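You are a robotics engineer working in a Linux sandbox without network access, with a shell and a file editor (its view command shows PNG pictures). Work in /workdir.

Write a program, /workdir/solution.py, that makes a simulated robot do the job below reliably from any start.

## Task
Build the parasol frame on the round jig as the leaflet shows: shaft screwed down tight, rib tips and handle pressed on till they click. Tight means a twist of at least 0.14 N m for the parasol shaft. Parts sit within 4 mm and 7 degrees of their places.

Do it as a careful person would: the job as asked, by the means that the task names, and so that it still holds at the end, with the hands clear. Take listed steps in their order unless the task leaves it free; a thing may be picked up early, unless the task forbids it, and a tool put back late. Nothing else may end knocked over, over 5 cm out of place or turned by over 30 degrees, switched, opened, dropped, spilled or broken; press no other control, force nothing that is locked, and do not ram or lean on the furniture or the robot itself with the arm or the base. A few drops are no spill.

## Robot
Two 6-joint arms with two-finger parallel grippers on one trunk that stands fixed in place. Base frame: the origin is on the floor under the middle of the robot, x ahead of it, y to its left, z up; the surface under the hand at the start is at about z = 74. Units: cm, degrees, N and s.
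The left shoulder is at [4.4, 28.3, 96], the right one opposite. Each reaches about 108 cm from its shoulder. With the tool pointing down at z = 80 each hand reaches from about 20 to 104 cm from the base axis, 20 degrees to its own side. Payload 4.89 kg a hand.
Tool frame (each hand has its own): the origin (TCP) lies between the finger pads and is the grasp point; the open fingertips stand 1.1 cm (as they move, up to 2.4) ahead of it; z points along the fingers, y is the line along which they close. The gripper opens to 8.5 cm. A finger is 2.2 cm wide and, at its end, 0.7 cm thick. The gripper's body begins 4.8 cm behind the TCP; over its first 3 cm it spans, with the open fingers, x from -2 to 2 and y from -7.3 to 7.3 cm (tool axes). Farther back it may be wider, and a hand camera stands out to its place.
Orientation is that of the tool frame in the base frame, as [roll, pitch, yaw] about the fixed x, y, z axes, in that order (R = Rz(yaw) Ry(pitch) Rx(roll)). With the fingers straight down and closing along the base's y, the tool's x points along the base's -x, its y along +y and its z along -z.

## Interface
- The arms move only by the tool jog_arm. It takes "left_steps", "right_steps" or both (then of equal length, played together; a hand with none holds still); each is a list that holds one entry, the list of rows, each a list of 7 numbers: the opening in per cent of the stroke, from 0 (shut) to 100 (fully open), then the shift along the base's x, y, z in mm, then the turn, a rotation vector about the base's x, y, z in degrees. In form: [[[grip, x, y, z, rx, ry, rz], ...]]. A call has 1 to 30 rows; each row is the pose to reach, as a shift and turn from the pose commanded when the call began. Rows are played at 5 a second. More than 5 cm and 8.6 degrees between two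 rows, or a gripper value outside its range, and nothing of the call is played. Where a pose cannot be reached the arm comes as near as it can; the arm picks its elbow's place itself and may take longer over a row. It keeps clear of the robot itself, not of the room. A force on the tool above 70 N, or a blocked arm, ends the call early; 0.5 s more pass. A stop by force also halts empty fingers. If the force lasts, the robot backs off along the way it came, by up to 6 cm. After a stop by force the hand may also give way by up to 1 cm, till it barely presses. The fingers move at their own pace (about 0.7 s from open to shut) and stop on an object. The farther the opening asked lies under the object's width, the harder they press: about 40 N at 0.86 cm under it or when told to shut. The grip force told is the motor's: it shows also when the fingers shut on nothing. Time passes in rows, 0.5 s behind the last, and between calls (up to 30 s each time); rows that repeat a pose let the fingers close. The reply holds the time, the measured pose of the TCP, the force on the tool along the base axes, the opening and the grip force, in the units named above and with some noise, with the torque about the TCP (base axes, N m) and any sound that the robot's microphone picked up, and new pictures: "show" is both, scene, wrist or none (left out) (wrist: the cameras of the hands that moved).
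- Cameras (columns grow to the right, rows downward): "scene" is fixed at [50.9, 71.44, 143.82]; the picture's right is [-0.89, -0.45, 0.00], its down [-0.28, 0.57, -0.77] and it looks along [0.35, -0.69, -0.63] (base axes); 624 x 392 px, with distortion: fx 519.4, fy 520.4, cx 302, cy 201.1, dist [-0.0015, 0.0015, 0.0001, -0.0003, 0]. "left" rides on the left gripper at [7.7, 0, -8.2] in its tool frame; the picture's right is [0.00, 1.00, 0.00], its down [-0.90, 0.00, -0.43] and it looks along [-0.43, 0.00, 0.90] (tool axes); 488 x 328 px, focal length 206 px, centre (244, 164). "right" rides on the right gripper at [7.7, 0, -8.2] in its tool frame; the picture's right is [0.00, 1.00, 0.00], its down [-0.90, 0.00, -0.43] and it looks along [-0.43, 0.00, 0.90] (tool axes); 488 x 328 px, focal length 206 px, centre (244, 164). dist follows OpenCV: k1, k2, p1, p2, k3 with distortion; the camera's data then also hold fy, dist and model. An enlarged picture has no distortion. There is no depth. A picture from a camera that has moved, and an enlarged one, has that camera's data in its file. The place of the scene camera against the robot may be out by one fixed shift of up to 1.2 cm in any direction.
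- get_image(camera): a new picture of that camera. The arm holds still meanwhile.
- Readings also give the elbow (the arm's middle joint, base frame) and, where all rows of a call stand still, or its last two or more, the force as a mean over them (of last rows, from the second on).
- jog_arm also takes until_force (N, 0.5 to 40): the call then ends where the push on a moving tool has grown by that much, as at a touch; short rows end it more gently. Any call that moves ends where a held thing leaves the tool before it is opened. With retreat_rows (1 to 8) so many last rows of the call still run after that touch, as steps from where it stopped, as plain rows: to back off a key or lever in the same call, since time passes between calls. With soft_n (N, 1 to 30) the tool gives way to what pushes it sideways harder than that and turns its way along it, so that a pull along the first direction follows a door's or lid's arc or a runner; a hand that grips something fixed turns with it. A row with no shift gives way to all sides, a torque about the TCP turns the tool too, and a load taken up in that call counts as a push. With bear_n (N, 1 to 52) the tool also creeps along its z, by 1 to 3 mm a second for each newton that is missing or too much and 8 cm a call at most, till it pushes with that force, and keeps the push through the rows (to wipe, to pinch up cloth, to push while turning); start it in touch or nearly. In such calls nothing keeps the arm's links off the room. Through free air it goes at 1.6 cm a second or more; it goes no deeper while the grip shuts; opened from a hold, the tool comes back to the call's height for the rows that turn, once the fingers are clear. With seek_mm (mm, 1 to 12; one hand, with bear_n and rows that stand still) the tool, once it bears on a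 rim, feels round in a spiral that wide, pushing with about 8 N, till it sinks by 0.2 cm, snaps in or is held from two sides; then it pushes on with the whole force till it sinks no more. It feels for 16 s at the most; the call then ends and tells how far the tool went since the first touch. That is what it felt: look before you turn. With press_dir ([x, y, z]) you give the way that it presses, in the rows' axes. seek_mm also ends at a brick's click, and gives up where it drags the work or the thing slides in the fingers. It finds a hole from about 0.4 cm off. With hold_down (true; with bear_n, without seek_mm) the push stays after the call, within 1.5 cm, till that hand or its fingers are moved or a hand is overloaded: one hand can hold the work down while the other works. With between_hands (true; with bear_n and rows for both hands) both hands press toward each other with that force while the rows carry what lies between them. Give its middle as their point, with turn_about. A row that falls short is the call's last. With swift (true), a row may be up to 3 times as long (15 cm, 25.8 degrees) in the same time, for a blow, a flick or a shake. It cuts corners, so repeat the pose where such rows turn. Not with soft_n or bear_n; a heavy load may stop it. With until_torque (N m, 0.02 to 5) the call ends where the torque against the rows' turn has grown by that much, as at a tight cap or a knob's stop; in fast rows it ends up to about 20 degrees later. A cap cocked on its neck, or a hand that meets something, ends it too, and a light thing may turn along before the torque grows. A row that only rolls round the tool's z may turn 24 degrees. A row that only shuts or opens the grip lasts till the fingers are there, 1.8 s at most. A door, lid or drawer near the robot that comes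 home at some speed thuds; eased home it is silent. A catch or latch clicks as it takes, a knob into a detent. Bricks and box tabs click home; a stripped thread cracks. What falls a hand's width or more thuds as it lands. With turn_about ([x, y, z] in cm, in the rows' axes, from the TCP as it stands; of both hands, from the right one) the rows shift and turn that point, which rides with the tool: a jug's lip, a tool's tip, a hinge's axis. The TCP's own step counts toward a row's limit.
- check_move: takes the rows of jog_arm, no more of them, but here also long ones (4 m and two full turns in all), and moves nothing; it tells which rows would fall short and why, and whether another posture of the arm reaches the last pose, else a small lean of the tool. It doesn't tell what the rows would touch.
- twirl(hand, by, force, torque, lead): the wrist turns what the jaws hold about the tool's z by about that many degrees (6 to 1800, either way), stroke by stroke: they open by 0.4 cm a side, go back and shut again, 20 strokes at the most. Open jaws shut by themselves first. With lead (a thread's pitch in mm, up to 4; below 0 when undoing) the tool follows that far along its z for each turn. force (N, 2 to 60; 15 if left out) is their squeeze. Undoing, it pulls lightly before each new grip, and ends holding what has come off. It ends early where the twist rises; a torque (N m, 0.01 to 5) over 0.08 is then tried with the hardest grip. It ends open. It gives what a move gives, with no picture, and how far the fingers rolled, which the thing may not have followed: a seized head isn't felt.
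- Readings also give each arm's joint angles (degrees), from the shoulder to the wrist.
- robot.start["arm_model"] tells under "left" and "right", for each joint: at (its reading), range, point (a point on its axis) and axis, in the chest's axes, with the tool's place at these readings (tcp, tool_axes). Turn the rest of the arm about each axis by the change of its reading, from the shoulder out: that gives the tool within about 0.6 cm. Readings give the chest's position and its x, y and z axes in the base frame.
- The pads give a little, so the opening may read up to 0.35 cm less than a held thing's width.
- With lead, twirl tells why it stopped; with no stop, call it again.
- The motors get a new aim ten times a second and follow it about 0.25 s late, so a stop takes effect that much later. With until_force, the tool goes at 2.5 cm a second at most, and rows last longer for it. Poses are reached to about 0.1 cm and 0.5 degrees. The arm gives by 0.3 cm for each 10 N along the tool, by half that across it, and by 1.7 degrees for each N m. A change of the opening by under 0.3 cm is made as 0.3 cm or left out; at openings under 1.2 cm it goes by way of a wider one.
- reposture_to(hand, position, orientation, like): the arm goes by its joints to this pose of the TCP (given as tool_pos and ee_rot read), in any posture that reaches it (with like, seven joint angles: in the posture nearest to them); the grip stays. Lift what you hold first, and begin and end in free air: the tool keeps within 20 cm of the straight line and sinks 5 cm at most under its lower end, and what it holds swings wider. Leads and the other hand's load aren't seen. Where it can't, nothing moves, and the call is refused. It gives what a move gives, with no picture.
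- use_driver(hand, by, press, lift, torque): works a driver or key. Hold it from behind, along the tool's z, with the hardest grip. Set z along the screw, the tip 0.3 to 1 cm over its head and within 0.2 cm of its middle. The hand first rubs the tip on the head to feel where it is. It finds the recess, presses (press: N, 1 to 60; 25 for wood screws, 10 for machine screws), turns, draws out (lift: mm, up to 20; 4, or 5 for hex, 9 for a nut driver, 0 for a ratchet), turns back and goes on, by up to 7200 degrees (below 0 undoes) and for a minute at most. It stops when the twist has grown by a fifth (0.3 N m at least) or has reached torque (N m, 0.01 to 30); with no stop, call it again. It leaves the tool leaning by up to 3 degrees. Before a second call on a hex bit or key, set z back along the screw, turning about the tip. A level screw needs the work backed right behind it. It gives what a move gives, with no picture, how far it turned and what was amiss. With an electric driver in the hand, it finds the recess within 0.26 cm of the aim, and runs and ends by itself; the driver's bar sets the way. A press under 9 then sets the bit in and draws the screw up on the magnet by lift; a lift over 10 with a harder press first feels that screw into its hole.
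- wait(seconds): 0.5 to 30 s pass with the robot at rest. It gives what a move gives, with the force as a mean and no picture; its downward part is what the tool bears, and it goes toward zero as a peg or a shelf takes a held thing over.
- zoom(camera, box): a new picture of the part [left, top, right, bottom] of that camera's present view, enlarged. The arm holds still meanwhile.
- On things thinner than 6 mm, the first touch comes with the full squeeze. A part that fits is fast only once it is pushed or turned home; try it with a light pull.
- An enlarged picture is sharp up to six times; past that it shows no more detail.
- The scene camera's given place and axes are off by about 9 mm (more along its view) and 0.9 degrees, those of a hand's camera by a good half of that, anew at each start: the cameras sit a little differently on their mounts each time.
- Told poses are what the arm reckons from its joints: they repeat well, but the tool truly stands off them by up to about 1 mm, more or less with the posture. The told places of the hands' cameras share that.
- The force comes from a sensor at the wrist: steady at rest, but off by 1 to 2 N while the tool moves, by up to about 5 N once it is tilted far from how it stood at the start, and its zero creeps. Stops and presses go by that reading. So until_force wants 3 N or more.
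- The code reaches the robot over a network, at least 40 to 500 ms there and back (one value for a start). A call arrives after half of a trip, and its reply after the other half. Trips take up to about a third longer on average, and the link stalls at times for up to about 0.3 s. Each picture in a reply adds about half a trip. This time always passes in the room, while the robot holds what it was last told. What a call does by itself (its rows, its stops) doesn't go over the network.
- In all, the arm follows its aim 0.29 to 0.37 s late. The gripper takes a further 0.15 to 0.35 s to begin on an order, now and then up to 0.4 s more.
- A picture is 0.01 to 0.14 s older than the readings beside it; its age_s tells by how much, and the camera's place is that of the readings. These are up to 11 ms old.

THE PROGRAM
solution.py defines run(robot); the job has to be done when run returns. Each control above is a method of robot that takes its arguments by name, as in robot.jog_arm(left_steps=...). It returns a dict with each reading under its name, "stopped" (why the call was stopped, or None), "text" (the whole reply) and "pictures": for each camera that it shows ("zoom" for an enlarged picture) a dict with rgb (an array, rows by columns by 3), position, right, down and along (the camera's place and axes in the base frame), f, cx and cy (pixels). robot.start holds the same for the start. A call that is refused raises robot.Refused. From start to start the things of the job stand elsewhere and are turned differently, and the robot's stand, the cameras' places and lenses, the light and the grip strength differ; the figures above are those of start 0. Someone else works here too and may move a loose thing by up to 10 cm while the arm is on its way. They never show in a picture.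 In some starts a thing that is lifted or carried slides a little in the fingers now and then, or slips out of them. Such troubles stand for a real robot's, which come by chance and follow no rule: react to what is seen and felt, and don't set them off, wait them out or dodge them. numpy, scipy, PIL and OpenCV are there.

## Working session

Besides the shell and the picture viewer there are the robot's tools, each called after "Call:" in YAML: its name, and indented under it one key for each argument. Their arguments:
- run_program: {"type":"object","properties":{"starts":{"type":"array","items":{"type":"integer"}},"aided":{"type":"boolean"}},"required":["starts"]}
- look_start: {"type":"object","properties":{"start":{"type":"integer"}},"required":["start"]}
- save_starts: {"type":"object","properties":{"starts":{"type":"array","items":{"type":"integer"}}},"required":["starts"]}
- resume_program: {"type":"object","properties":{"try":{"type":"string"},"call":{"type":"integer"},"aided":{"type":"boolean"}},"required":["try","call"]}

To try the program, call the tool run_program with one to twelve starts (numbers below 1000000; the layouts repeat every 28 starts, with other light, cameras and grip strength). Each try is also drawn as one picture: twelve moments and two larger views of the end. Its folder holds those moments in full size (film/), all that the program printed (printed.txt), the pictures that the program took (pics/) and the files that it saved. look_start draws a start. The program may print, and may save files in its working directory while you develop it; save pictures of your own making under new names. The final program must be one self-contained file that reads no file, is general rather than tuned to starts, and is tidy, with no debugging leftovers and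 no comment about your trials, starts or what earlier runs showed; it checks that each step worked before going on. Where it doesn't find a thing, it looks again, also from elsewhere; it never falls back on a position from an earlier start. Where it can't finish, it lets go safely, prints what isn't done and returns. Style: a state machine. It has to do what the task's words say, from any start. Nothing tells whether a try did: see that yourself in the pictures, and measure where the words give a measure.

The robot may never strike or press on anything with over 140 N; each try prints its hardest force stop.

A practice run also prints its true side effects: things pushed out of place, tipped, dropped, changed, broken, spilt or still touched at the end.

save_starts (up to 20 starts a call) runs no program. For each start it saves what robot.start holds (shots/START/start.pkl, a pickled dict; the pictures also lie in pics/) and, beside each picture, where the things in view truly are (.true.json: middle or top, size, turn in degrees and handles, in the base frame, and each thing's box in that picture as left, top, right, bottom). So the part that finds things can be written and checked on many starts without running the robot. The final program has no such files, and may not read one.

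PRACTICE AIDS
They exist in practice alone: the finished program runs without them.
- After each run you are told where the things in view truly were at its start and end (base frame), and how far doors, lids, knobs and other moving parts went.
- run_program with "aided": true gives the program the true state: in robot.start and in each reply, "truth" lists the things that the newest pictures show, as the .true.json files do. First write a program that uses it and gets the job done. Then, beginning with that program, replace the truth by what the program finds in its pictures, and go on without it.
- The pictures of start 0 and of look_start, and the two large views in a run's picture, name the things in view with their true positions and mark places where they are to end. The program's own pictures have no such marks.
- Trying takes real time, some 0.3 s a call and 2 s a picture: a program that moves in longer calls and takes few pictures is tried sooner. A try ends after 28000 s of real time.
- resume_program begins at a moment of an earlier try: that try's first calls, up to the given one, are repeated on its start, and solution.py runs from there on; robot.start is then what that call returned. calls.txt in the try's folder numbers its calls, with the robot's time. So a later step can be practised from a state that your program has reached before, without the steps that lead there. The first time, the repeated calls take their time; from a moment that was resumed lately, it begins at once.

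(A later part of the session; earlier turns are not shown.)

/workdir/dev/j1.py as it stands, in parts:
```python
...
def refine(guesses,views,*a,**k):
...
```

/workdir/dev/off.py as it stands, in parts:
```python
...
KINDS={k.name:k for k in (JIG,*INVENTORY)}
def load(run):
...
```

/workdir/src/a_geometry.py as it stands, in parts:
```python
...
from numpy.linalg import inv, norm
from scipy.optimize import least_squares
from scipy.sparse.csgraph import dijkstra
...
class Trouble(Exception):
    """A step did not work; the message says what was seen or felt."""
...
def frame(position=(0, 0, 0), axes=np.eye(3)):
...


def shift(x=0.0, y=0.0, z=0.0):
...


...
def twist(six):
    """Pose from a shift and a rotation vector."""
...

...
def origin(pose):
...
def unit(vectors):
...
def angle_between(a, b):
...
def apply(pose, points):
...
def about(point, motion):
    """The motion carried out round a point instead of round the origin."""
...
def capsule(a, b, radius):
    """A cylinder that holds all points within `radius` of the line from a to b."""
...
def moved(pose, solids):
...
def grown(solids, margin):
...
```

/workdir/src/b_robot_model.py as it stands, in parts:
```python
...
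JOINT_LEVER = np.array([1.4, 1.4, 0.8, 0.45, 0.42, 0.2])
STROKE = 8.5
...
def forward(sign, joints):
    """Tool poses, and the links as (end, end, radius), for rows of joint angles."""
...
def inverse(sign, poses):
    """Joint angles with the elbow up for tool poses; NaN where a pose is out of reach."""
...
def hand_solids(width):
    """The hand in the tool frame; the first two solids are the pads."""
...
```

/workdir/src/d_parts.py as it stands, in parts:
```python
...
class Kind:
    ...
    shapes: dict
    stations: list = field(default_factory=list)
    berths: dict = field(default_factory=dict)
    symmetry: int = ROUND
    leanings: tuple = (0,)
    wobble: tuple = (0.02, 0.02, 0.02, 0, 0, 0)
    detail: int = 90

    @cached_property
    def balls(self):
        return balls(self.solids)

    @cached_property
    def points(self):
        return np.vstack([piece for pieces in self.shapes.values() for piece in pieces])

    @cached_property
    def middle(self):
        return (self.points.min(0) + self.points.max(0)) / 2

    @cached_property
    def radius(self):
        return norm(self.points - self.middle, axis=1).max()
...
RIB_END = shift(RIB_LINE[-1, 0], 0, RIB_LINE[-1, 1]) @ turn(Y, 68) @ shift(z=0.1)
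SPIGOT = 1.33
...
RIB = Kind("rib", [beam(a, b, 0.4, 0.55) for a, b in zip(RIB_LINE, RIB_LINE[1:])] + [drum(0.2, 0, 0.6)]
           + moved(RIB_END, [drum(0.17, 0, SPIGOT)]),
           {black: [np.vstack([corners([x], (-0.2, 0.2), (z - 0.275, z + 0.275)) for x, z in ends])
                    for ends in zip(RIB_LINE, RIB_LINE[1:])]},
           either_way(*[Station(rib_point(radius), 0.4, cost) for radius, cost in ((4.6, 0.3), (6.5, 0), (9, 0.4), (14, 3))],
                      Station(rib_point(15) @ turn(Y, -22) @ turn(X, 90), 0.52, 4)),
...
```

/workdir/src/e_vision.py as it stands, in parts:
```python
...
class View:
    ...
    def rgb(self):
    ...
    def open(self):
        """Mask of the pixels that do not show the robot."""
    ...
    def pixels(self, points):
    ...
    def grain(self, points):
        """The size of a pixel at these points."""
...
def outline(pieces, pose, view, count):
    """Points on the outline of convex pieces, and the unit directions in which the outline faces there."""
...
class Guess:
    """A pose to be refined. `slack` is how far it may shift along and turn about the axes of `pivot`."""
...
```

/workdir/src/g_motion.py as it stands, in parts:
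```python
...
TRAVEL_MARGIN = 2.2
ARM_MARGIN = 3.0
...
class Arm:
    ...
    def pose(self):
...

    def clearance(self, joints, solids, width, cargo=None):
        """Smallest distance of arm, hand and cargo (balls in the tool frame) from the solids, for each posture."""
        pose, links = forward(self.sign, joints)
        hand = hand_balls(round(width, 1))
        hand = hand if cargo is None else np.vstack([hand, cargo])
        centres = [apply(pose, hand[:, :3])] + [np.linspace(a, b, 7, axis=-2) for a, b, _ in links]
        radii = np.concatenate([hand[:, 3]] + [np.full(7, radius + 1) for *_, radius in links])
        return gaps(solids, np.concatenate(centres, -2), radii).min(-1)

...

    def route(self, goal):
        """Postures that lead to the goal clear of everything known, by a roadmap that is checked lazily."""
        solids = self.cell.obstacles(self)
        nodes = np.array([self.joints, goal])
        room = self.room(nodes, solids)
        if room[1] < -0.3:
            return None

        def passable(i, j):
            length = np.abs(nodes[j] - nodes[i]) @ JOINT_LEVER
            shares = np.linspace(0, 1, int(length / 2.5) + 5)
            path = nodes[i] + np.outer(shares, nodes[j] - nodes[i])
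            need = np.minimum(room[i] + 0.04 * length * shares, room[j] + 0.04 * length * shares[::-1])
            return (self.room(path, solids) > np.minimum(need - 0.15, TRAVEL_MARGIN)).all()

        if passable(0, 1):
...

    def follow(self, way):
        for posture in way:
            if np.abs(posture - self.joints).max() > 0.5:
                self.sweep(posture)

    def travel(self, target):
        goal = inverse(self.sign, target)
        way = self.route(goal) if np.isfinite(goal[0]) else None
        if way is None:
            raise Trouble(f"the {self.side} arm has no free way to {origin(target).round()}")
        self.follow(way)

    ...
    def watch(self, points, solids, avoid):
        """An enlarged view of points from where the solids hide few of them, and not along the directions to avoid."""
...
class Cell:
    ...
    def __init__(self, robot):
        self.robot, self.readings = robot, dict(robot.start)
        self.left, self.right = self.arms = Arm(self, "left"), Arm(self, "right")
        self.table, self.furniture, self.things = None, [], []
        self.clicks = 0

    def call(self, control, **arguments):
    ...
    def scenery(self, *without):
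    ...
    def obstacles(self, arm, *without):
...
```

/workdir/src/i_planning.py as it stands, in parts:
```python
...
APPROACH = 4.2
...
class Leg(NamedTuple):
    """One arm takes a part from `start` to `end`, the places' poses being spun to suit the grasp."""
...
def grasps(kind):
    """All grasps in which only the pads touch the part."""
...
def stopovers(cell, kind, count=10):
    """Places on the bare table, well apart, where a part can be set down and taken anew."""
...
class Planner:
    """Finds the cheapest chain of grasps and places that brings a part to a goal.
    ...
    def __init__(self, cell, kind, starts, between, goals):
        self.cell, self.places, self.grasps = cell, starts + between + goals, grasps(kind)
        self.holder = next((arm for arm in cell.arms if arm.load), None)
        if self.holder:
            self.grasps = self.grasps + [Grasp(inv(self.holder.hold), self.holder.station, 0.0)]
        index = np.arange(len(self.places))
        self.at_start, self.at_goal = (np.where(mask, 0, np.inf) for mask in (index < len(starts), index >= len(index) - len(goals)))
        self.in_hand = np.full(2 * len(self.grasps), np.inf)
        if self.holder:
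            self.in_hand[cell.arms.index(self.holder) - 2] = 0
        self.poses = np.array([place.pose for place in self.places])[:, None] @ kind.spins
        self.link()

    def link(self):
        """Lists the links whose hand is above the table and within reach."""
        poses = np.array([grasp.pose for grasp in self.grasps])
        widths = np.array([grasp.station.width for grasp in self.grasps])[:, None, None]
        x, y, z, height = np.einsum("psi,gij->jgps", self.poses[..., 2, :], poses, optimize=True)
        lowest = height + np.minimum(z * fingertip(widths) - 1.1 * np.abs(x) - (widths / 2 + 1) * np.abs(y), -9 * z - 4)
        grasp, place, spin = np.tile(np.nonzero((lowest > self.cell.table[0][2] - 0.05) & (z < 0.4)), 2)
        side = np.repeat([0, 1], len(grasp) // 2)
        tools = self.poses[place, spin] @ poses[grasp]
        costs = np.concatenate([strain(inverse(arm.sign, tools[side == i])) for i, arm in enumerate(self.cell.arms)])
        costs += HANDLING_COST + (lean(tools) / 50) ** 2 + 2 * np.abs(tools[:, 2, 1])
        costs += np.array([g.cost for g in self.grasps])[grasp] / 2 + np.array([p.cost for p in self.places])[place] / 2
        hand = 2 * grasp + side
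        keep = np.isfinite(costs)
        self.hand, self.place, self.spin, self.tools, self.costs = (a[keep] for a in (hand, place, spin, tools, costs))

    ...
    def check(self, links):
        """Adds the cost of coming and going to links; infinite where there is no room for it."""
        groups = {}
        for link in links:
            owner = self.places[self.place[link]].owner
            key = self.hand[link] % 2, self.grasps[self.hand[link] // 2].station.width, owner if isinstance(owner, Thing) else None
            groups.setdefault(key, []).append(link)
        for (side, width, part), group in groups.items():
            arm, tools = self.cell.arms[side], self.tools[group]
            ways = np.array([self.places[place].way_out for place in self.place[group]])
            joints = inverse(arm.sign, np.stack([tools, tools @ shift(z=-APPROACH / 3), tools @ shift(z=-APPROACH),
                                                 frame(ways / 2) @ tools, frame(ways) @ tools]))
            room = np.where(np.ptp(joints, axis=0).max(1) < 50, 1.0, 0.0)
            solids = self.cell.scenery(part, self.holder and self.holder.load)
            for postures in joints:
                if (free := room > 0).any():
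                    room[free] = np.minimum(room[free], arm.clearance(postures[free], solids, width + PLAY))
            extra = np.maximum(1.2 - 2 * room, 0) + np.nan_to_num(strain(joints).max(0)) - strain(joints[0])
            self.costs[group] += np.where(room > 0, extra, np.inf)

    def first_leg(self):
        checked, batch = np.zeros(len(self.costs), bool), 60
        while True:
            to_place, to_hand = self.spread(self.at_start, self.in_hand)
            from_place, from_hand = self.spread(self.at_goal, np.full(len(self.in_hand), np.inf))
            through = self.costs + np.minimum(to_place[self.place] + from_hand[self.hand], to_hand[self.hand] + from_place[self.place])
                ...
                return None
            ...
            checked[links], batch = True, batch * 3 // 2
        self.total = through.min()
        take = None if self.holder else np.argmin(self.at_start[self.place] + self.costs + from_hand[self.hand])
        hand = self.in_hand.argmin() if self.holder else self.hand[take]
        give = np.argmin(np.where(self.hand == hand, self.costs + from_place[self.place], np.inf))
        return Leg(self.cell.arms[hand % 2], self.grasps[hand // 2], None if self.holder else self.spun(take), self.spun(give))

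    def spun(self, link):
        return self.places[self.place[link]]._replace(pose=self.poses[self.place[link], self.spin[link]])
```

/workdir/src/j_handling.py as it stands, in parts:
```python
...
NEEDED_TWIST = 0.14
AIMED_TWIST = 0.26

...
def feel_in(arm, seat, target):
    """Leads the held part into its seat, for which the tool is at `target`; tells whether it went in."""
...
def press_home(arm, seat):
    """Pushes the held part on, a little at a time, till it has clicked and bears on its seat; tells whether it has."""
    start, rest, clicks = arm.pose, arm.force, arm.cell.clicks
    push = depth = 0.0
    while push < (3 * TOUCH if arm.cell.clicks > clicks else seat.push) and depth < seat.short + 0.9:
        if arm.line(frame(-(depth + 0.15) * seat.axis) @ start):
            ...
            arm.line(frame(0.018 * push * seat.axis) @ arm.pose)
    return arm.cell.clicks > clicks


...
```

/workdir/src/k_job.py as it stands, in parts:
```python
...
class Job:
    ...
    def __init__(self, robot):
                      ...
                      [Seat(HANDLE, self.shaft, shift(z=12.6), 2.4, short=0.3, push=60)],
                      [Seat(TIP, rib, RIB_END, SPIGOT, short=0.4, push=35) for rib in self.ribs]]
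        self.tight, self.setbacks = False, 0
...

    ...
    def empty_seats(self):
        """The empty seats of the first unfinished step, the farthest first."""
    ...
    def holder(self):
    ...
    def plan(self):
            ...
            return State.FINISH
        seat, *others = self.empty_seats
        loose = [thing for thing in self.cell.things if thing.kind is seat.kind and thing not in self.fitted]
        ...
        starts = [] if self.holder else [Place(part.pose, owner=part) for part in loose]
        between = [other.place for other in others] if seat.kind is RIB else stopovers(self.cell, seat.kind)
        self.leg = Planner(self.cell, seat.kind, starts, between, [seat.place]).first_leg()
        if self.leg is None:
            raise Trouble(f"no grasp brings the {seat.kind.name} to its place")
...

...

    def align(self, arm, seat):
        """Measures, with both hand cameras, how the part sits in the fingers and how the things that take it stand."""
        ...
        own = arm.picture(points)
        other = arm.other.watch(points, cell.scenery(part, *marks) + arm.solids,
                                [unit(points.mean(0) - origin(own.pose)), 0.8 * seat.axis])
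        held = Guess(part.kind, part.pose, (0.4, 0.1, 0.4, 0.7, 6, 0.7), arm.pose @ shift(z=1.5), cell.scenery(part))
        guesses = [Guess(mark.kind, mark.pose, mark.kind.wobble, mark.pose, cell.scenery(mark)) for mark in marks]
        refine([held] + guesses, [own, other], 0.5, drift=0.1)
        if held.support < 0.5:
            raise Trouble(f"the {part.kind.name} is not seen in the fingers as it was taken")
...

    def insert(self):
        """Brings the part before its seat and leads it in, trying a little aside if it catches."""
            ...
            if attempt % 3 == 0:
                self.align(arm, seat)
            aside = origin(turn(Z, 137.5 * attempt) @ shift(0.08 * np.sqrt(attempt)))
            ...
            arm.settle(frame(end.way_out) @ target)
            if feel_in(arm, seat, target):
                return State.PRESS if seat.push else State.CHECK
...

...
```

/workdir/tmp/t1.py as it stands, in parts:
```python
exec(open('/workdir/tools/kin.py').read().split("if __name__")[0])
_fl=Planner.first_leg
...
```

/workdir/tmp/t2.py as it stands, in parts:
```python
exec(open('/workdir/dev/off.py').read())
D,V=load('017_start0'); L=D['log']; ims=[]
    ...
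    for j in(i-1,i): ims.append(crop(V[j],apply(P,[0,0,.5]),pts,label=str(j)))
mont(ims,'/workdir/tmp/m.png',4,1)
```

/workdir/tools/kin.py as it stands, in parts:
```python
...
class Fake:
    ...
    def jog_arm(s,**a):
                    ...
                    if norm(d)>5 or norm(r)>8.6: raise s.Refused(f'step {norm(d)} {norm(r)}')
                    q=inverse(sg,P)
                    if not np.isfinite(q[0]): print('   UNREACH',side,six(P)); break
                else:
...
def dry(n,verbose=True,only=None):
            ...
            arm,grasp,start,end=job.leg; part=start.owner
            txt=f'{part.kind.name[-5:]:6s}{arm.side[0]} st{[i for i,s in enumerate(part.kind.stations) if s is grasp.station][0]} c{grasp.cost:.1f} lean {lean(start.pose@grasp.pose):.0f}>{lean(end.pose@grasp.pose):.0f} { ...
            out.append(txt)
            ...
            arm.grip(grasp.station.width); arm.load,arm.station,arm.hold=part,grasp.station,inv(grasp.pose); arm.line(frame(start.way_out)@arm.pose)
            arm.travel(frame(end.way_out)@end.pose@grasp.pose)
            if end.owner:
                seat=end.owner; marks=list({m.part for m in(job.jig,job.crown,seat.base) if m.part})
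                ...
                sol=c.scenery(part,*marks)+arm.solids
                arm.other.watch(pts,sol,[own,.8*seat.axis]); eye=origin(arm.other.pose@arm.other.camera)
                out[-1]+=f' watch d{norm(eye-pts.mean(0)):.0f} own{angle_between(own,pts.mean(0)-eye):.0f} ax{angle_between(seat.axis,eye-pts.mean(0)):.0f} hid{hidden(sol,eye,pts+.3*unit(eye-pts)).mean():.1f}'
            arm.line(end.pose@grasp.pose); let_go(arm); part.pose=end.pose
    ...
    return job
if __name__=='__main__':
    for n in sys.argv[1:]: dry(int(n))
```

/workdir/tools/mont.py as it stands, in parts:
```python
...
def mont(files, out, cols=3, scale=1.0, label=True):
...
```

```bash
cd /workdir && tools/tr 017_start0 504 915 s | grep -v 'fit crown' | cut -c1-100
```

```text
 fit handle sup .91 seen 1.93 d [-.13 .05 -.02 .14 2.3 -. ]
 leg left rib tip w 2.55 c 2.0 lean 15.0 1.0 [ 68.91 -24.33 75.25] [90.23 21. 74.45]
PICK call 504 t 1176.5
 fit rib tip sup .75 seen 1.00 d [ .12 -.05 -.12 -.52 -2. .02]
 fit rib tip sup .90 seen 1.00 d [-.07 -.02 .16 -.31 -1.2 .01]
 leg left rib tip w 2.55 c 2.0 lean 15.0 1.0 [ 66.52 -24.32 75.29] [90.4 21.64 74.45]
PICK call 508 t 1189.8
 fit rib tip sup .95 seen 1.00 d [ .02 -.04 .01 .26 -.94 .01]
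 fit rib tip sup .76 seen 1.00 d [-.02 -.03 .03 -.15 .6 -.01]
SET_DOWN call 515 t 1210.9
 leg left rib tip w 1.0 c .8 lean 1.0 26.0 [90.37 21.6 74.45] [97.17 9.63 82.23]
PICK call 522 t 1230.6
 fit rib tip sup .99 seen 1.00 d [ .02 -.14 -.03 -.46 -. -.01]
 fit rib tip sup .90 seen 1.00 d [ .01 .12 .18 -.5 . -. ]
INSERT call 529 t 1250.7
 fit rib tip sup .96 seen 1.44 d [ .02 . -.04 -.09 -2.39 . ]
 fit rib sup .63 seen .56 d [-.02 -.01 -. -.47 .04 .78]
 fit rib tip sup .94 seen 1.40 d [ . . -.02 -.06 .01 . ]
 fit rib sup .66 seen .54 d [ . -.01 . -.2 -.01 -.58]
 fit rib tip sup .95 seen 1.48 d [ .01 . -. -.11 -.17 . ]
 fit rib sup .65 seen .53 d [-.01 -. -. -.19 .03 -.34]
 !! the rib tip does not go in
RECOVER call 565 t 1321.5
 leg left rib tip w 1.0 c .0 lean None 3.0 None [91.17 22.23 74.45]
SET_DOWN call 565 t 1321.5
 leg right rib tip w 2.55 c 1.3 lean 1.0 1.0 [ 69.1 -27.47 75.27] [ 88.6 -18.1 74.45]
PICK call 572 t 1347.0
 fit rib tip sup .79 seen 1.00 d [ .19 -.02 -.24 .01 -2.23 .02]
 fit rib tip sup .94 seen 1.00 d [-.13 -.02 .28 .01 -.64 .01]
 leg right rib tip w 2.55 c 1.3 lean 1.0 1.0 [ 66.82 -27.41 75.3 ] [ 88.6 -18.1 74.45]
PICK call 575 t 1359.1
 fit rib tip sup .99 seen 1.00 d [ .17 -.03 -.04 .01 -.65 .01]
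 fit rib tip sup .78 seen 1.00 d [-.18 -.01 .08 .01 .35 -. ]
SET_DOWN call 582 t 1380.3
 leg right rib tip w 1.0 c .8 lean 1.0 26.0 [ 88.59 -18.14 74.45] [97.16 -7.63 82.23]
PICK call 588 t 1395.4
 fit rib tip sup .99 seen 1.00 d [-.02 .09 .1 .19 -.01 -. ]
 fit rib tip sup .90 seen 1.00 d [-.01 -.08 .05 .22 -. -. ]
INSERT call 596 t 1413.7
 fit rib tip sup .96 seen 1.41 d [-.1 .02 -.12 -.26 2.45 .01]
 fit rib sup .87 seen .34 d [ . -.01 -. -.03 .02 .67]
 fit rib tip sup .97 seen 1.41 d [-.06 . -.04 -.16 .26 -. ]
 fit rib sup .87 seen .32 d [ . -.01 -. .14 .02 -.23]
PRESS call 619 t 1455.7
CHECK call 631 t 1471.5
 fit rib tip sup .97 seen 1.86 d [ .02 -.03 -.01 .3 . -.12]
 leg left rib tip w 1.0 c .8 lean 1.0 27.0 [91.15 22.2 74.45] [97.15 9.62 82.21]
PICK call 635 t 1475.3
 fit rib tip sup .98 seen 1.00 d [-.02 .04 .1 -.35 -. . ]
 fit rib tip sup .90 seen 1.00 d [-.01 -.05 .05 -.28 -. . ]
INSERT call 643 t 1498.5
 fit rib tip sup .92 seen 1.48 d [-.17 -.01 -.13 .13 2.81 -. ]
 fit rib sup .83 seen .34 d [ . -. . -.2 -.01 .06]
 fit rib tip sup .93 seen 1.15 d [ .06 .01 .06 -.03 -.82 -. ]
 fit rib sup .69 seen .32 d [-. . -. -.1 .03 -.29]
 fit rib tip sup .92 seen 1.21 d [-. . -.02 -.08 -.13 -. ]
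 fit rib sup .88 seen .33 d [ . .01 -. -.16 .02 -.14]
PRESS call 674 t 1555.5
CHECK call 686 t 1571.4
 fit rib tip sup .93 seen 1.87 d [-.08 -.02 .03 . .27 .08]
 leg right rib tip w 2.55 c 1.3 lean 1.0 1.0 [ 69.42 -33.77 75.27] [ 88.6 -18.1 74.45]
PICK call 690 t 1575.9
 fit rib tip sup .80 seen 1.00 d [ .32 -. -.19 . -5.75 .06]
 fit rib tip sup .97 seen 1.00 d [-.08 -.02 .24 .01 -4.64 .05]
 leg right rib tip w 2.55 c 1.3 lean 1.0 1.0 [ 67.12 -33.59 75.29] [ 88.6 -18.1 74.45]
PICK call 693 t 1590.4
 !! the right arm has no free way to [ 68. -34. 82.]
RECOVER call 693 t 1590.4
SURVEY call 693 t 1590.4
 leg right rib tip w 2.55 c 1.3 lean 1.0 1.0 [ 67.09 -33.66 75.27] [ 88.6 -18.1 74.45]
PICK call 724 t 1651.3
 fit rib tip sup .99 seen 1.00 d [ .11 -.03 -. .01 .52 -.01]
 fit rib tip sup .79 seen 1.00 d [-.17 -.01 .04 .01 1.8 -.02]
SET_DOWN call 732 t 1685.1
 leg right rib tip w 1.0 c .8 lean 1.0 22.0 [ 88.62 -18.12 74.45] [ 82.24 -16.24 82.25]
PICK call 738 t 1699.8
 fit rib tip sup .99 seen 1.00 d [-.02 .11 .1 .33 -. -. ]
 fit rib tip sup .90 seen 1.00 d [-.01 -.09 .05 .26 . -. ]
INSERT call 745 t 1716.6
 fit rib tip sup .98 seen 1.02 d [-.02 -.01 -.07 .06 .85 . ]
 fit rib sup 1.00 seen .28 d [-.01 . . .04 -.03 .13]
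PRESS call 753 t 1734.4
CHECK call 764 t 1748.8
 fit rib tip sup .98 seen 1.93 d [-. -.02 .05 -.01 -.81 -. ]
 leg right rib tip w 2.55 c 1.3 lean 1.0 1.0 [ 66.94 -30.55 75.27] [ 88.6 -18.1 74.45]
PICK call 768 t 1753.1
 fit rib tip sup .99 seen 1.00 d [ .1 -.04 .02 .01 -.18 . ]
 fit rib tip sup .79 seen 1.00 d [-.14 -.01 .02 .01 .95 -.01]
SET_DOWN call 778 t 1783.5
 leg right rib tip w 1.0 c .8 lean 1.0 26.0 [ 88.6 -18.1 74.45] [82.15 18.25 82.26]
PICK call 784 t 1799.2
 fit rib tip sup .99 seen 1.00 d [-.02 -.01 .09 -.2 -. . ]
 fit rib tip sup .91 seen 1.00 d [-.01 -. .06 -.15 . . ]
INSERT call 791 t 1816.0
 fit rib tip sup .85 seen 1.44 d [-.05 -.02 -.02 .14 1.28 . ]
 fit rib sup .70 seen .40 d [ . -.01 -. -.14 .02 -.4 ]
PRESS call 799 t 1837.6
CHECK call 810 t 1852.1
 fit rib tip sup .95 seen 1.93 d [-.06 -.02 .03 -.12 -.08 .06]
 leg right rib tip w 2.55 c 2.0 lean 15.0 1.0 [ 67.37 -39.96 75.27] [ 88.6 -18.1 74.45]
PICK call 814 t 1856.7
 fit rib tip sup .98 seen 1.00 d [ .03 -.03 .02 -.58 2.26 -.03]
 fit rib tip sup .81 seen .99 d [-.18 -.06 .02 -1.13 4.25 -.05]
SET_DOWN call 823 t 1887.0
 leg right rib tip w 1.0 c .8 lean 1.0 22.0 [ 88.54 -18.13 74.45] [67.29 -7.59 82.28]
PICK call 829 t 1902.2
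 fit rib tip sup .99 seen 1.00 d [ .01 -.25 -.08 -.13 . -. ]
 fit rib tip sup .89 seen 1.00 d [ .01 .24 .23 -.11 . -. ]
INSERT call 840 t 1929.1
 fit rib tip sup .82 seen 1.17 d [ .08 -.02 .05 .13 -.69 -. ]
 fit rib sup .77 seen .43 d [-. . -. .07 .02 .32]
PRESS call 849 t 1951.5
CHECK call 859 t 1964.6
 fit rib tip sup .99 seen 1.92 d [-.03 .02 .03 -.28 -.27 .03]
 leg right rib tip w 2.55 c 2.0 lean 15.0 1.0 [ 67.21 -36.78 75.27] [ 88.6 -18.1 74.45]
PICK call 863 t 1968.4
 fit rib tip sup .98 seen 1.00 d [ .12 -.01 .05 -.05 .25 -. ]
 fit rib tip sup .78 seen .89 d [-.16 -.06 -.01 -.39 1.49 -.02]
SET_DOWN call 873 t 2000.2
 leg right rib tip w 1.0 c .8 lean 1.0 22.0 [ 88.56 -18.09 74.45] [67.29 9.6 82.28]
PICK call 879 t 2015.5
 fit rib tip sup .99 seen 1.00 d [ .01 -.26 -.07 .18 . . ]
 fit rib tip sup .89 seen 1.00 d [.01 .27 .22 .25 . . ]
INSERT call 888 t 2039.7
 fit rib tip sup .92 seen 1.42 d [ .04 .01 .07 .14 -.11 -. ]
 fit rib sup .85 seen .47 d [ . -.01 -. . .02 -.19]
PRESS call 899 t 2064.5
CHECK call 909 t 2077.6
 fit rib tip sup .98 seen 2.00 d [ .03 .01 .08 .18 -.4 -.13]
FINISH call 913 t 2081.5
```

```bash
cd /workdir && (tools/tr 017_start0 531 565; tools/tr 017_start0 598 631;  tools/tr 017_start0 645 675) | grep -E 'uf.*stopped|pic|snap|PRESS' | cut -c1-72; cat > tools/crop.py <<'E'
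exec(open('/workdir/dev/off.py').read())
def crop(v,P,pts,half=1.6,size=380,label=''):
    c=v.pixels(P); r=half/v.grain(P); s=size/2/r
    M=np.array([[s,0,size/2-s*c[0]],[0,s,size/2-s*c[1]]])
    im=cv2.warpAffine((255*np.clip(v.rgb[...,::-1]/200,0,1)**.6).astype('u1'),M,(size,size),flags=cv2.INTER_CUBIC)
    for p in pts: cv2.circle(im,tuple(np.round((v.pixels(p)-c)*s+size/2).astype(int).tolist()),1,(0,255,255),-1)
    if v.pose[2,1]>0: im=im[::-1,::-1].copy()
    cv2.putText(im,label,(3,14),0,.5,(255,255,255),1); return im
if __name__=='__main__':
    D,V=load(sys.argv[1]); L=D['log']; ims=[]
    for i in map(int,sys.argv[2].split()):
        F=L[i]['fits'][-1]
        for j in(i-1,i):
            pts=[outline(pc,p,V[j],150 if n=='rib' else 20)[0] for n,p in F if n!='jig' for pc in KINDS[n].shapes.values()]
            pts+=[apply(p@RIB_END,[[0,0,z] for z in(0,.45,.9,SPIGOT)]) for n,p in F if n=='rib']
            ims.append(crop(V[j],apply(F[0][1],[0,0,-.8]),np.vstack(pts),float(sys.argv[3]),label=str(j)))
    mont(ims,'/workdir/tmp/m.png',4,1)
E
```

```text
 533 zoom left pic 114
 535 zoom right pic 115
 539 l 22 uf [97.87 10.9 84.83] F [-1.0 -.2 -.2] w 1.03 40.2 stopped in 
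 544 l 22 uf [97.9 11.06 84.98] F [-.7 .1 -.6] w 1.03 39.4 stopped in ro
 548 l 22 uf [97.87 10.83 84.81] F [-1.4 -.1 .2] w 1.03 40.3 stopped in 
 550 zoom left pic 116
 551 zoom right pic 117
 553 l 22 uf [97.96 10.99 84.8] F [-.9 .3 .2] w 1.03 39.4 stopped in row
 556 l 22 uf [97.94 10.7 85.04] F [-.6 .4 -.3] w 1.03 39.5 stopped in ro
 559 l 22 uf [98.1 10.84 84.81] F [-.4 .1 .7] w 1.03 40.0 stopped in row
 561 zoom left pic 118
 562 zoom right pic 119
 564 l 22 uf [97.84 10.89 84.82] F [-.3 .0 -.3] w 1.03 39.6 stopped in r
 599 zoom right pic 123
 601 zoom left pic 124
 603 r 22 uf [98.35 -8.72 84.86] F [1.1 -.8 2.0] w 1.03 40.2 stopped in 
 606 r 22 uf [98.3 -8.62 84.89] F [-.5 .3 .8] w 1.03 39.6 stopped in row
 610 r 22 uf [98.21 -8.7 84.82] F [-1.5 .8 1.6] w 1.03 40.2 stopped in r
 612 zoom right pic 125
 613 zoom left pic 126
 615 r 22 uf [98.58 -8.82 84.75] F [1.4 -.7 1.3] w 1.03 40.0 stopped in 
 619 r 22 uf [98.04 -8.69 84.89] F [-.5 .3 .1] w 1.03 40.0 stopped in ro
PRESS call 619 t 1455.7
 626 r 3 [97.51 -8.36 84.66] F [6.9 -3.9 3.2] w 1.03 39.7 snap
 646 zoom left pic 130
 648 zoom right pic 131
 650 l 21 uf [98.24 10.82 84.86] F [-2.7 -.7 -.1] w 1.03 39.9 stopped in
 653 l 22 uf [98.14 10.93 84.89] F [-1.4 -.5 .3] w 1.03 39.7 stopped in 
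 656 l 22 uf [98.47 10.97 84.87] F [.6 .5 -.5] w 1.03 40.1 stopped in ro
 658 zoom left pic 132
 659 zoom right pic 133
 661 l 22 uf [98.29 10.95 84.85] F [-1.0 -.1 .4] w 1.03 39.6 stopped in 
 666 l 22 uf [98.12 10.74 84.99] F [-.4 .0 .3] w 1.03 39.8 stopped in ro
 669 l 22 uf [98.59 10.93 84.78] F [1.3 1.0 .5] w 1.03 39.6 stopped in r
 671 zoom left pic 134
 672 zoom right pic 135
 674 l 22 uf [97.9 10.83 84.76] F [-.1 .2 .1] w 1.03 39.6 stopped in row
PRESS call 674 t 1555.5
```

```bash
cd /workdir && tools/tr 017_start0 536 540 | cut -c1-72; tools/tr 017_start0 616 632 | cut -c1-72;  tools/tr 017_start0 673 686 | cut -c1-72; tools/tr 017_start0 751 762 | cut -c1-72; python3 tools/crop.py 017_start0 "115 124 126 131 133 135" 2.6
```

```text
 536 l 3 [98.83 11.42 85.28] F [-.6 .1 -.3] w 1.03 39.6
 537 l 3 [98.78 11.53 85.17] F [-.9 .0 -.3] w 1.03 40.0
 538 l 3 [98.8 11.44 85.28] F [-1.1 .1 -1.2] w 1.03 39.8
 539 l 22 uf [97.87 10.9 84.83] F [-1.0 -.2 -.2] w 1.03 40.2 stopped in 
 540 l 5 uf [98.84 11.47 85.24] F [-1.1 .1 -.2] w 1.03 40.2
 616 r 4 uf [99.27 -9.17 85.04] F [.1 .1 -.1] w 1.03 39.1
 617 r 3 [99.15 -9.32 85.31] F [-.2 .2 .3] w 1.03 40.0
 618 r 3 [99.14 -9.31 85.31] F [-.2 .4 .9] w 1.03 40.1
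 619 r 22 uf [98.04 -8.69 84.89] F [-.5 .3 .1] w 1.03 40.0 stopped in ro
PRESS call 619 t 1455.7
 620 r 3 [97.99 -8.62 84.83] F [-.5 -.1 1.2] w 1.03 39.7
 621 r 3 [97.89 -8.72 84.78] F [3.1 -1.9 2.5] w 1.03 39.8
 622 r 3 [97.87 -8.61 84.87] F [4.6 -2.6 2.2] w 1.03 40.1
 623 r 3 [97.8 -8.62 84.79] F [5.7 -4.0 2.1] w 1.03 39.8
 624 r 3 [97.75 -8.54 84.73] F [7.6 -4.9 3.5] w 1.03 39.3
 625 r 3 [97.69 -8.54 84.73] F [9.9 -5.6 3.4] w 1.03 39.9
 626 r 3 [97.51 -8.36 84.66] F [6.9 -3.9 3.2] w 1.03 39.7 snap
 627 r 3 [97.44 -8.25 84.58] F [7.5 -4.4 2.8] w 1.03 39.6
 628 r 3 [97.33 -8.4 84.55] F [10.0 -5.9 4.2] w 1.03 39.9
 629 r 3 [97.37 -8.37 84.59] F [6.6 -3.6 2.6] w 1.03 40.0
 630 r 3 [97.41 -8.29 84.64] F [3.4 -2.5 1.9] w 1.03 39.8
 631 r 3 [97.43 -8.28 84.65] F [2.4 -1.8 1.6] w 1.03 39.6
CHECK call 631 t 1471.5
 632 r 3 [97.39 -8.2 84.62] F [-.6 .0 1.0] w 1.91 .1
 673 l 3 [99.08 11.42 85.23] F [-1.0 -.3 .1] w 1.03 39.9
 674 l 22 uf [97.9 10.83 84.76] F [-.1 .2 .1] w 1.03 39.6 stopped in row
PRESS call 674 t 1555.5
 675 l 3 [97.88 10.81 84.74] F [1.6 1.7 1.2] w 1.03 39.8
 676 l 3 [97.82 10.89 84.74] F [3.7 2.3 1.2] w 1.03 39.6
 677 l 3 [97.82 10.76 84.71] F [6.3 4.9 2.1] w 1.03 39.5
 678 l 3 [97.78 10.78 84.69] F [7.7 4.9 2.3] w 1.03 39.7
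 679 l 3 [97.67 10.77 84.67] F [8.8 6.1 2.2] w 1.03 39.7
 680 l 3 [97.47 10.56 84.55] F [6.0 4.1 2.2] w 1.03 40.0 snap
 681 l 3 [97.41 10.54 84.49] F [5.7 4.0 2.8] w 1.03 40.4
 682 l 3 [97.34 10.56 84.53] F [9.6 5.4 2.6] w 1.03 39.7
 683 l 3 [97.34 10.55 84.55] F [12.0 7.9 3.8] w 1.03 40.3
 684 l 3 [97.39 10.52 84.53] F [8.7 5.1 2.8] w 1.03 40.2
 685 l 3 [97.45 10.46 84.53] F [6.1 4.4 1.2] w 1.03 39.4
 686 l 3 [97.48 10.45 84.53] F [3.9 3.5 1.3] w 1.03 39.4
CHECK call 686 t 1571.4
 751 zoom left pic 160
 fit rib tip sup .98 seen 1.02 d [-.02 -.01 -.07 .06 .85 . ]
 fit crown sup .00 seen .00 d [-. . -. . . .]
 fit jig sup .00 seen .00 d [-. . . . . .]
 fit rib sup 1.00 seen .28 d [-.01 . . .04 -.03 .13]
 752 r 3 [82.29 -18.73 85.41] F [-.3 .5 .1] w 1.03 39.6
 753 r 22 uf [82.26 -17.43 84.84] F [.5 -.5 .4] w 1.03 40.1 stopped in r
PRESS call 753 t 1734.4
 754 r 3 [82.31 -17.41 84.86] F [.4 -3.4 .7] w 1.03 39.6
 755 r 3 [82.26 -17.35 84.78] F [.4 -5.9 2.4] w 1.03 40.3
 756 r 3 [82.26 -17.33 84.77] F [-.4 -7.4 2.1] w 1.03 39.7
 757 r 3 [82.29 -17.22 84.75] F [-.2 -9.1 2.5] w 1.03 39.8
 758 r 3 [82.2 -17.03 84.7] F [-.2 -6.4 1.9] w 1.03 39.7
 759 r 3 [82.31 -16.88 84.63] F [-.1 -7.7 1.9] w 1.03 40.0 snap
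 760 r 3 [82.26 -16.86 84.62] F [.2 -9.3 2.8] w 1.03 39.6
 761 r 3 [82.31 -16.85 84.59] F [.6 -12.5 3.8] w 1.03 39.7
 762 r 3 [82.31 -16.87 84.61] F [.3 -7.8 2.6] w 1.03 39.7
```

View /workdir/tmp/m.png

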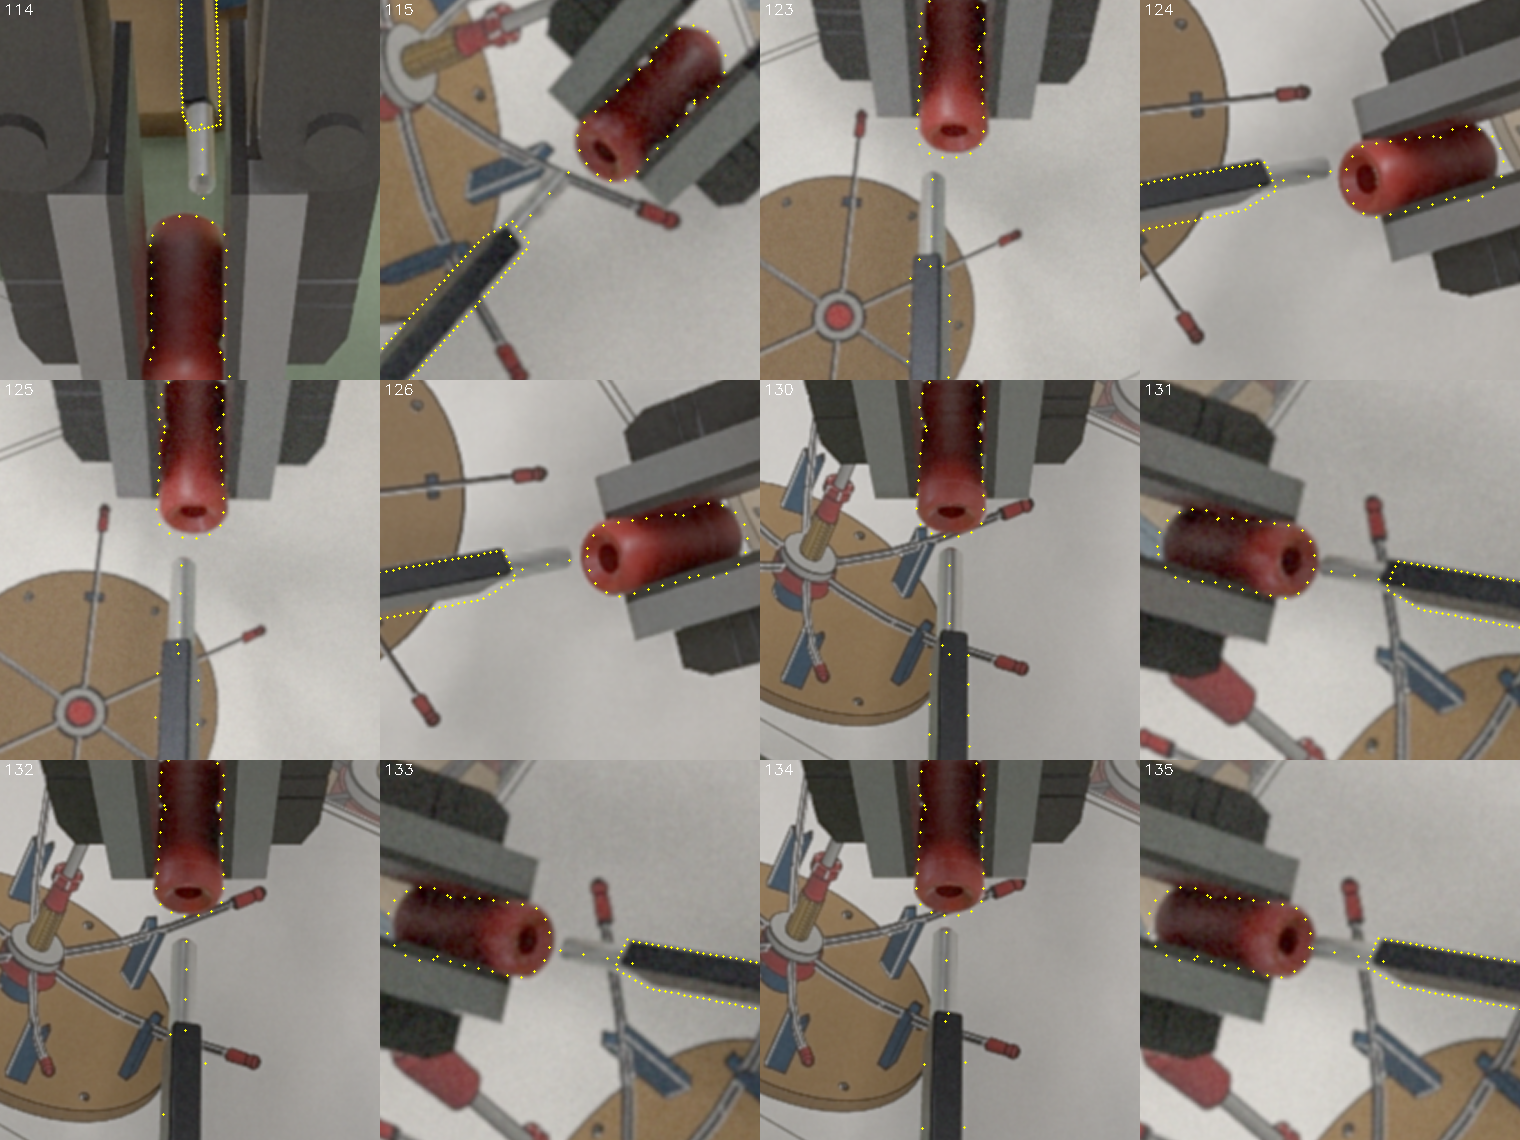

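```bash
cd /workdir && tools/e <<'E'
import re
s=open('/workdir/src/g_motion.py').read()
a=s.index('    def route(self, goal):'); b=s.index('    def follow(self, way):')
s=s[:a]+'''    def detours(self, ends):
        """Postures above, behind, beside and between two postures."""
        random = self.cell.random
        poses = [self.home]
        for end in forward(self.sign, ends)[0]:
            homeward = unit((origin(self.home) - origin(end)) * [1, 1, 0])
            poses += [frame(up * Z + back * homeward) @ end for up in (0, 2.5, 5, 9, 15, 24) for back in (0, 5, 12, 24)][1:]
            poses += [end @ shift(z=-back) for back in (5, 12)]
            poses += [about(origin(end), twist(random.normal([0, 0, 6, 0, 0, 0], [5, 5, 4, 12, 12, 12]))) @ end for _ in range(30)]
        postures = inverse(self.sign, np.array(poses))
        postures = postures[np.isfinite(postures[:, 0])]
        a, b = random.choice(postures, (2, 120))
        return np.vstack([postures, a + (b - a) * (0.7 * random.random((120, 1)) + 0.3 * random.random(a.shape))])

    def drop(self, joints):
        """How far a held part would fall from each posture."""
        if self.load is None:
            return np.zeros(len(joints))
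        near, far = self.cell.table
        middle = apply(forward(self.sign, joints)[0] @ self.hold, self.load.kind.middle)
        return middle[:, 2] - near[2] * ((middle[:, 0] > near[0] + 1) & (middle[:, 1] < far[1] - 1))

    def route(self, goal, margin=TRAVEL_MARGIN):
        """Postures that lead to the goal clear of everything known, by a roadmap that is checked lazily.

        A held part is kept low over the table.
        """
        solids = self.cell.obstacles(self)
        nodes = np.array([self.joints, goal])
        room = self.room(nodes, solids)
        if room[1] < -0.3:
            return None
        detours = self.detours(nodes)
        spare = self.room(detours, solids)
        nodes, room = np.vstack([nodes, detours[spare > margin]]), np.r_[room, spare[spare > margin]]
        lengths, drops = norm((nodes[:, None] - nodes) * JOINT_LEVER, axis=-1), self.drop(nodes)
        costs = 12 + lengths * (1 + (drops[:, None] + drops) / 16)
        checked = set()
        while len(checked) < 500:
            before, way = dijkstra(costs, indices=0, return_predecessors=True)[1], [1]
            if before[1] < 0:
                break
            while way[0] != 0:
                way.insert(0, before[way[0]])
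            unchecked = [edge for edge in zip(way, way[1:]) if edge not in checked]
            if not unchecked:
                return nodes[way[1:]]
            for i, j in unchecked:
                shares = np.linspace(0, 1, int(lengths[i, j] / 1.3) + 5)
                path = nodes[i] + np.outer(shares, nodes[j] - nodes[i])
                gain = margin * lengths[i, j] / 30 * shares
                need = np.minimum(np.minimum(room[i] + gain, room[j] + gain[::-1]) - 0.15, margin)
                clear = (self.room(path, solids) > need).all()
                costs[i, j] = clear * max(costs[i, j], 12 + lengths[i, j] * (0.8 + self.drop(path).mean() / 8))
                checked.add((i, j))
        return self.route(goal, margin / 2) if margin > 0.6 else None

'''+s[b:]
open('/workdir/src/g_motion.py','w').write(s)
sub('g_','''        self.clicks = 0
''','''        self.clicks, self.mishaps = 0, []
        self.random = np.random.default_rng(0)
''',
'''    def clearance(self''','''    @cached_property
    def parked(self):
        """The room that the arm takes up at home."""
        links = forward(self.sign, inverse(self.sign, self.home))[1]
        return grown(moved(self.home, hand_solids(STROKE)) + [capsule(*link) for link in links], ARM_MARGIN)

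    def clearance(self''',
'''        if way is None:
            raise Trouble(f"the {self.side} arm has no''','''        if way is None:
            self.cell.mishaps.append(target)
            raise Trouble(f"the {self.side} arm has no''')
sub('a_','from scipy.optimize import least_squares','from scipy.optimize import linear_sum_assignment')
sub('i_','self.holder and self.holder.load)','self.holder and self.holder.load) + arm.other.parked',
'''        hand = 2 * grasp + side
''','''        for mishap in self.cell.mishaps:
            costs += 3 * (np.abs(tools - mishap)[:, :3] < [0.2, 0.2, 0.2, APPROACH + 1]).all((1, 2))
        hand = 2 * grasp + side
''',
'''        self.link()

''','''        self.link()
        self.cost, self.first_leg = self.solve()

''','    def first_leg(self):\n','    def solve(self):\n        """The cost of the cheapest chain and its first leg."""\n',
'                return None\n','                return np.inf, None\n','        self.total = through.min()\n','',
'''        return Leg(self.cell.arms[hand % 2], self.grasps[hand // 2], None if self.holder else self.spun(take), self.spun(give))
''','''        start = None if self.holder else self.spun(take)
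        return through.min(), Leg(self.cell.arms[hand % 2], self.grasps[hand // 2], start, self.spun(give))
''',
'''self.spin[link]])
''','''self.spin[link]])


def hardest_pair(cell, kind, starts, goals):
    """Shares out like parts among their seats, and tells the start and the goal that are the hardest to join."""
    costs = np.array([[min(Planner(cell, kind, [start], [], [goal]).cost, 50) for goal in goals] for start in starts])
    row, column = max(zip(*linear_sum_assignment(costs)), key=lambda pair: costs[pair])
    return starts[row], goals[column]
''')
sub('k_','''        between = [other.place for other in others] if seat.kind is RIB else stopovers(self.cell, seat.kind)
        self.leg = Planner(self.cell, seat.kind, starts, between, [seat.place]).first_leg()
''','''        goals, between = [each.place for each in self.empty_seats], []
        if seat.kind is not RIB:
            goals, between = goals[:1], stopovers(self.cell, seat.kind)
        elif starts:
            start, goal = hardest_pair(self.cell, RIB, starts, goals)
            starts, goals, between = [start], [goal], goals
        self.leg = Planner(self.cell, seat.kind, starts, between, goals).first_leg
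''','seat, *others = self.empty_seats','seat = self.empty_seats[0]',
'SPIGOT, short=0.4, push=35','SPIGOT, short=0.72, push=35',
'''        other = arm.other.watch(points, cell.scenery(part, *marks) + arm.solids,
                                [unit(points.mean(0) - origin(own.pose)), 0.8 * seat.axis])
        held = Guess(part.kind, part.pose, (0.4, 0.1, 0.4, 0.7, 6, 0.7), arm.pose @ shift(z=1.5), cell.scenery(part))
        guesses = [Guess(mark.kind, mark.pose, mark.kind.wobble, mark.pose, cell.scenery(mark)) for mark in marks]
        refine([held] + guesses, [own, other], 0.5, drift=0.1)
''','''        ray = unit(points.mean(0) - origin(own.pose))
        other = arm.other.watch(points, cell.scenery(part, *marks) + arm.solids,
                                [ray, 0.7 * np.cross(ray, arm.pose[:3, 1]), 0.6 * seat.axis])
        fits = []
        for slack, credit in ((HELD_FAST, trust), (SLID, 0)):
            guesses = [Guess(part.kind, part.pose, slack, arm.pose @ shift(z=1.5), cell.scenery(part))]
            guesses += [Guess(mark.kind, mark.pose, mark.kind.wobble, mark.pose, cell.scenery(mark)) for mark in marks]
            refine(guesses, [own, other], 0.5, drift=0.1)
            fits.append((guesses[0].support + credit, guesses))
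        held, *guesses = max(fits, key=lambda fit: fit[0])[1]
''','def align(self, arm, seat):','def align(self, arm, seat, trust):','self.align(arm, seat)','self.align(arm, seat, 0.04 if attempt % 2 == 0 else -0.04)',
'''            if feel_in(arm, seat, target):''','''            self.cell.clicks = 0
            if feel_in(arm, seat, target):''')
sub('f_','ASKEW = ','HELD_FAST = (0.03, 0.08, 0.04, 0.5, 0.7, 0.5)\nSLID = (0.4, 0.1, 0.4, 0.7, 6, 0.7)\nASKEW = ')
sub('j_','''    start, rest, clicks = arm.pose, arm.force, arm.cell.clicks
''','''    start, rest = arm.pose, arm.force
''','if arm.cell.clicks > clicks else','if arm.cell.clicks else','return arm.cell.clicks > clicks','return arm.cell.clicks > 0','AIMED_TWIST = 0.26','AIMED_TWIST = 0.28')
sub('/workdir/tools/kin.py','[own,.8*seat.axis]','[own,.7*np.cross(own,arm.pose[:3,1]),.6*seat.axis]',"own{angle_between(own,pts.mean(0)-eye):.0f}","y{90-abs(90-angle_between(arm.pose[:3,1],pts.mean(0)-eye)):.0f}",
"    for n in sys.argv[1:]: dry(int(n))","    for n in sys.argv[2:]: dry(int(n),True,None if sys.argv[1]=='all' else sys.argv[1].split(','))",
"            arm.travel(frame(end.way_out)@end.pose@grasp.pose)\n","            rb.top=0; arm.travel(frame(end.way_out)@end.pose@grasp.pose); out[-1]+=f' h{rb.top-74:.0f}'\n",
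"                    q=inverse(sg,P)\n","                    q=inverse(sg,P); s.top=max(getattr(s,'top',0),P[2,3])\n"," plan {tp"," p{tp"," watch d"," d"," all {"," {")
E
(python3 tools/kin.py rib 5 11 9 > tmp/k1.txt 2>&1 &  python3 tools/kin.py "rib tip" 13 11 5 > tmp/k2.txt 2>&1; wait); cat tmp/k1.txt tmp/k2.txt | cut -c1-110
```

```text
== 5 t=217 calls=73 legs=6
rib   r st2 c0.0 lean 10>10 [64. 22.]>seat 30 p2.8s h11 d29 y8 ax82 hid0.0 3.9s
rib   l st2 c0.0 lean 10>10 [64. 25.]>seat 90 p1.7s h13 d29 y8 ax82 hid0.0 3.4s
rib   l st2 c0.0 lean 10>10 [65. 19.]>seat -150 p1.2s h10 d29 y43 ax58 hid0.0 2.8s
rib   r st2 c0.0 lean 0>0 [65. 16.]>seat -90 p0.5s h13 d29 y17 ax82 hid0.0 1.9s
rib   r st2 c0.0 lean 0>0 [66. 13.]>seat -30 p0.2s h15 d29 y25 ax70 hid0.0 1.7s
rib   l st3 c0.0 lean 0>0 [66. 10.]>seat 150 p0.1s h11 d29 y20 ax70 hid0.0 1.1s
== 11 t=223 calls=75 legs=6
rib   l st2 c0.8 lean 40>40 [75. 32.]>seat -30 p1.5s h13 d29 y20 ax70 hid0.0 2.9s
rib   r st2 c0.8 lean 40>40 [74. 26.]>seat 30 p1.1s h17 d29 y8 ax82 hid0.0 3.5s
rib   l st2 c0.0 lean 20>20 [75. 29.]>seat 90 p1.2s h13 d29 y8 ax82 hid0.0 3.1s
rib   r st2 c0.3 lean 30>30 [74. 22.]>seat -90 p0.7s h14 d29 y17 ax82 hid0.0 4.0s
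rib   r st2 c0.0 lean 20>20 [74. 19.]>seat 150 p0.3s h14 d22 y25 ax70 hid0.0 2.1s
rib   r st3 c0.0 lean 10>10 [74. 16.]>seat -150 p0.1s h15 d29 y20 ax70 hid0.0 1.3s
== 9 t=228 calls=77 legs=6
rib   l st2 c0.3 lean 30>30 [85. 34.]>seat -90 p1.7s h16 d22 y17 ax82 hid0.0 3.4s
rib   l st2 c0.3 lean 30>30 [90. 45.]>seat 30 p1.3s h15 d29 y36 ax70 hid0.0 3.2s
rib   l st2 c0.0 lean 20>20 [86. 37.]>seat -30 p0.9s h15 d29 y20 ax70 hid0.0 2.5s
rib   l st2 c0.0 lean 0>0 [88. 39.]>seat 90 p0.5s h12 d29 y8 ax82 hid0.0 2.4s
rib   l st2 c0.0 lean 0>0 [84. 31.]>seat -150 p0.3s h15 d22 y35 ax70 hid0.0 2.9s
rib   l st3 c0.0 lean 0>0 [89. 42.]>seat 150 p0.1s h16 d29 y20 ax70 hid0.0 2.4s
== 13 t=43 calls=16 legs=3
b tip r st1 c1.3 lean 1>1 [ 70. -33.]>[ 71. -15.] p2.6s h7 2.7s
b tip l st0 c2.0 lean 11>43 [ 71. -15.]>seat 30 p0.5s
TROUBLE the left arm has no free way to [103.  11.  85.]
== 11 t=163 calls=55 legs=7
b tip r st1 c1.3 lean 1>1 [ 71. -50.]>[78.  7.] p6.2s h15 11.9s
b tip l st0 c2.0 lean 11>54 [78.  7.]>seat 30 p0.5s h16 d29 y12 ax101 hid0.3 1.9s
b tip r st1 c1.3 lean 1>1 [ 78. -43.]>[ 91. -36.] p12.0s h10 12.3s
b tip r st0 c0.8 lean 1>26 [ 91. -36.]>seat -30 p0.5s h11 d38 y86 ax136 hid0.1 1.2s
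b tip r st1 c1.3 lean 1>1 [ 74. -44.]>[ 91. -36.] p23.1s h7 23.2s
b tip r st0 c0.8 lean 1>26 [ 91. -36.]>seat 90 p0.3s
TROUBLE the right arm has no free way to [87.  6. 85.]
== 5 t=52 calls=17 legs=3
b tip r st1 c1.3 lean 1>1 [ 72. -46.]>[ 66. -22.] p6.9s h7 7.0s
b tip l st0 c0.8 lean 1>37 [ 66. -22.]>seat 30 p0.4s
TROUBLE the left arm has no free way to [99.  2. 85.]
```

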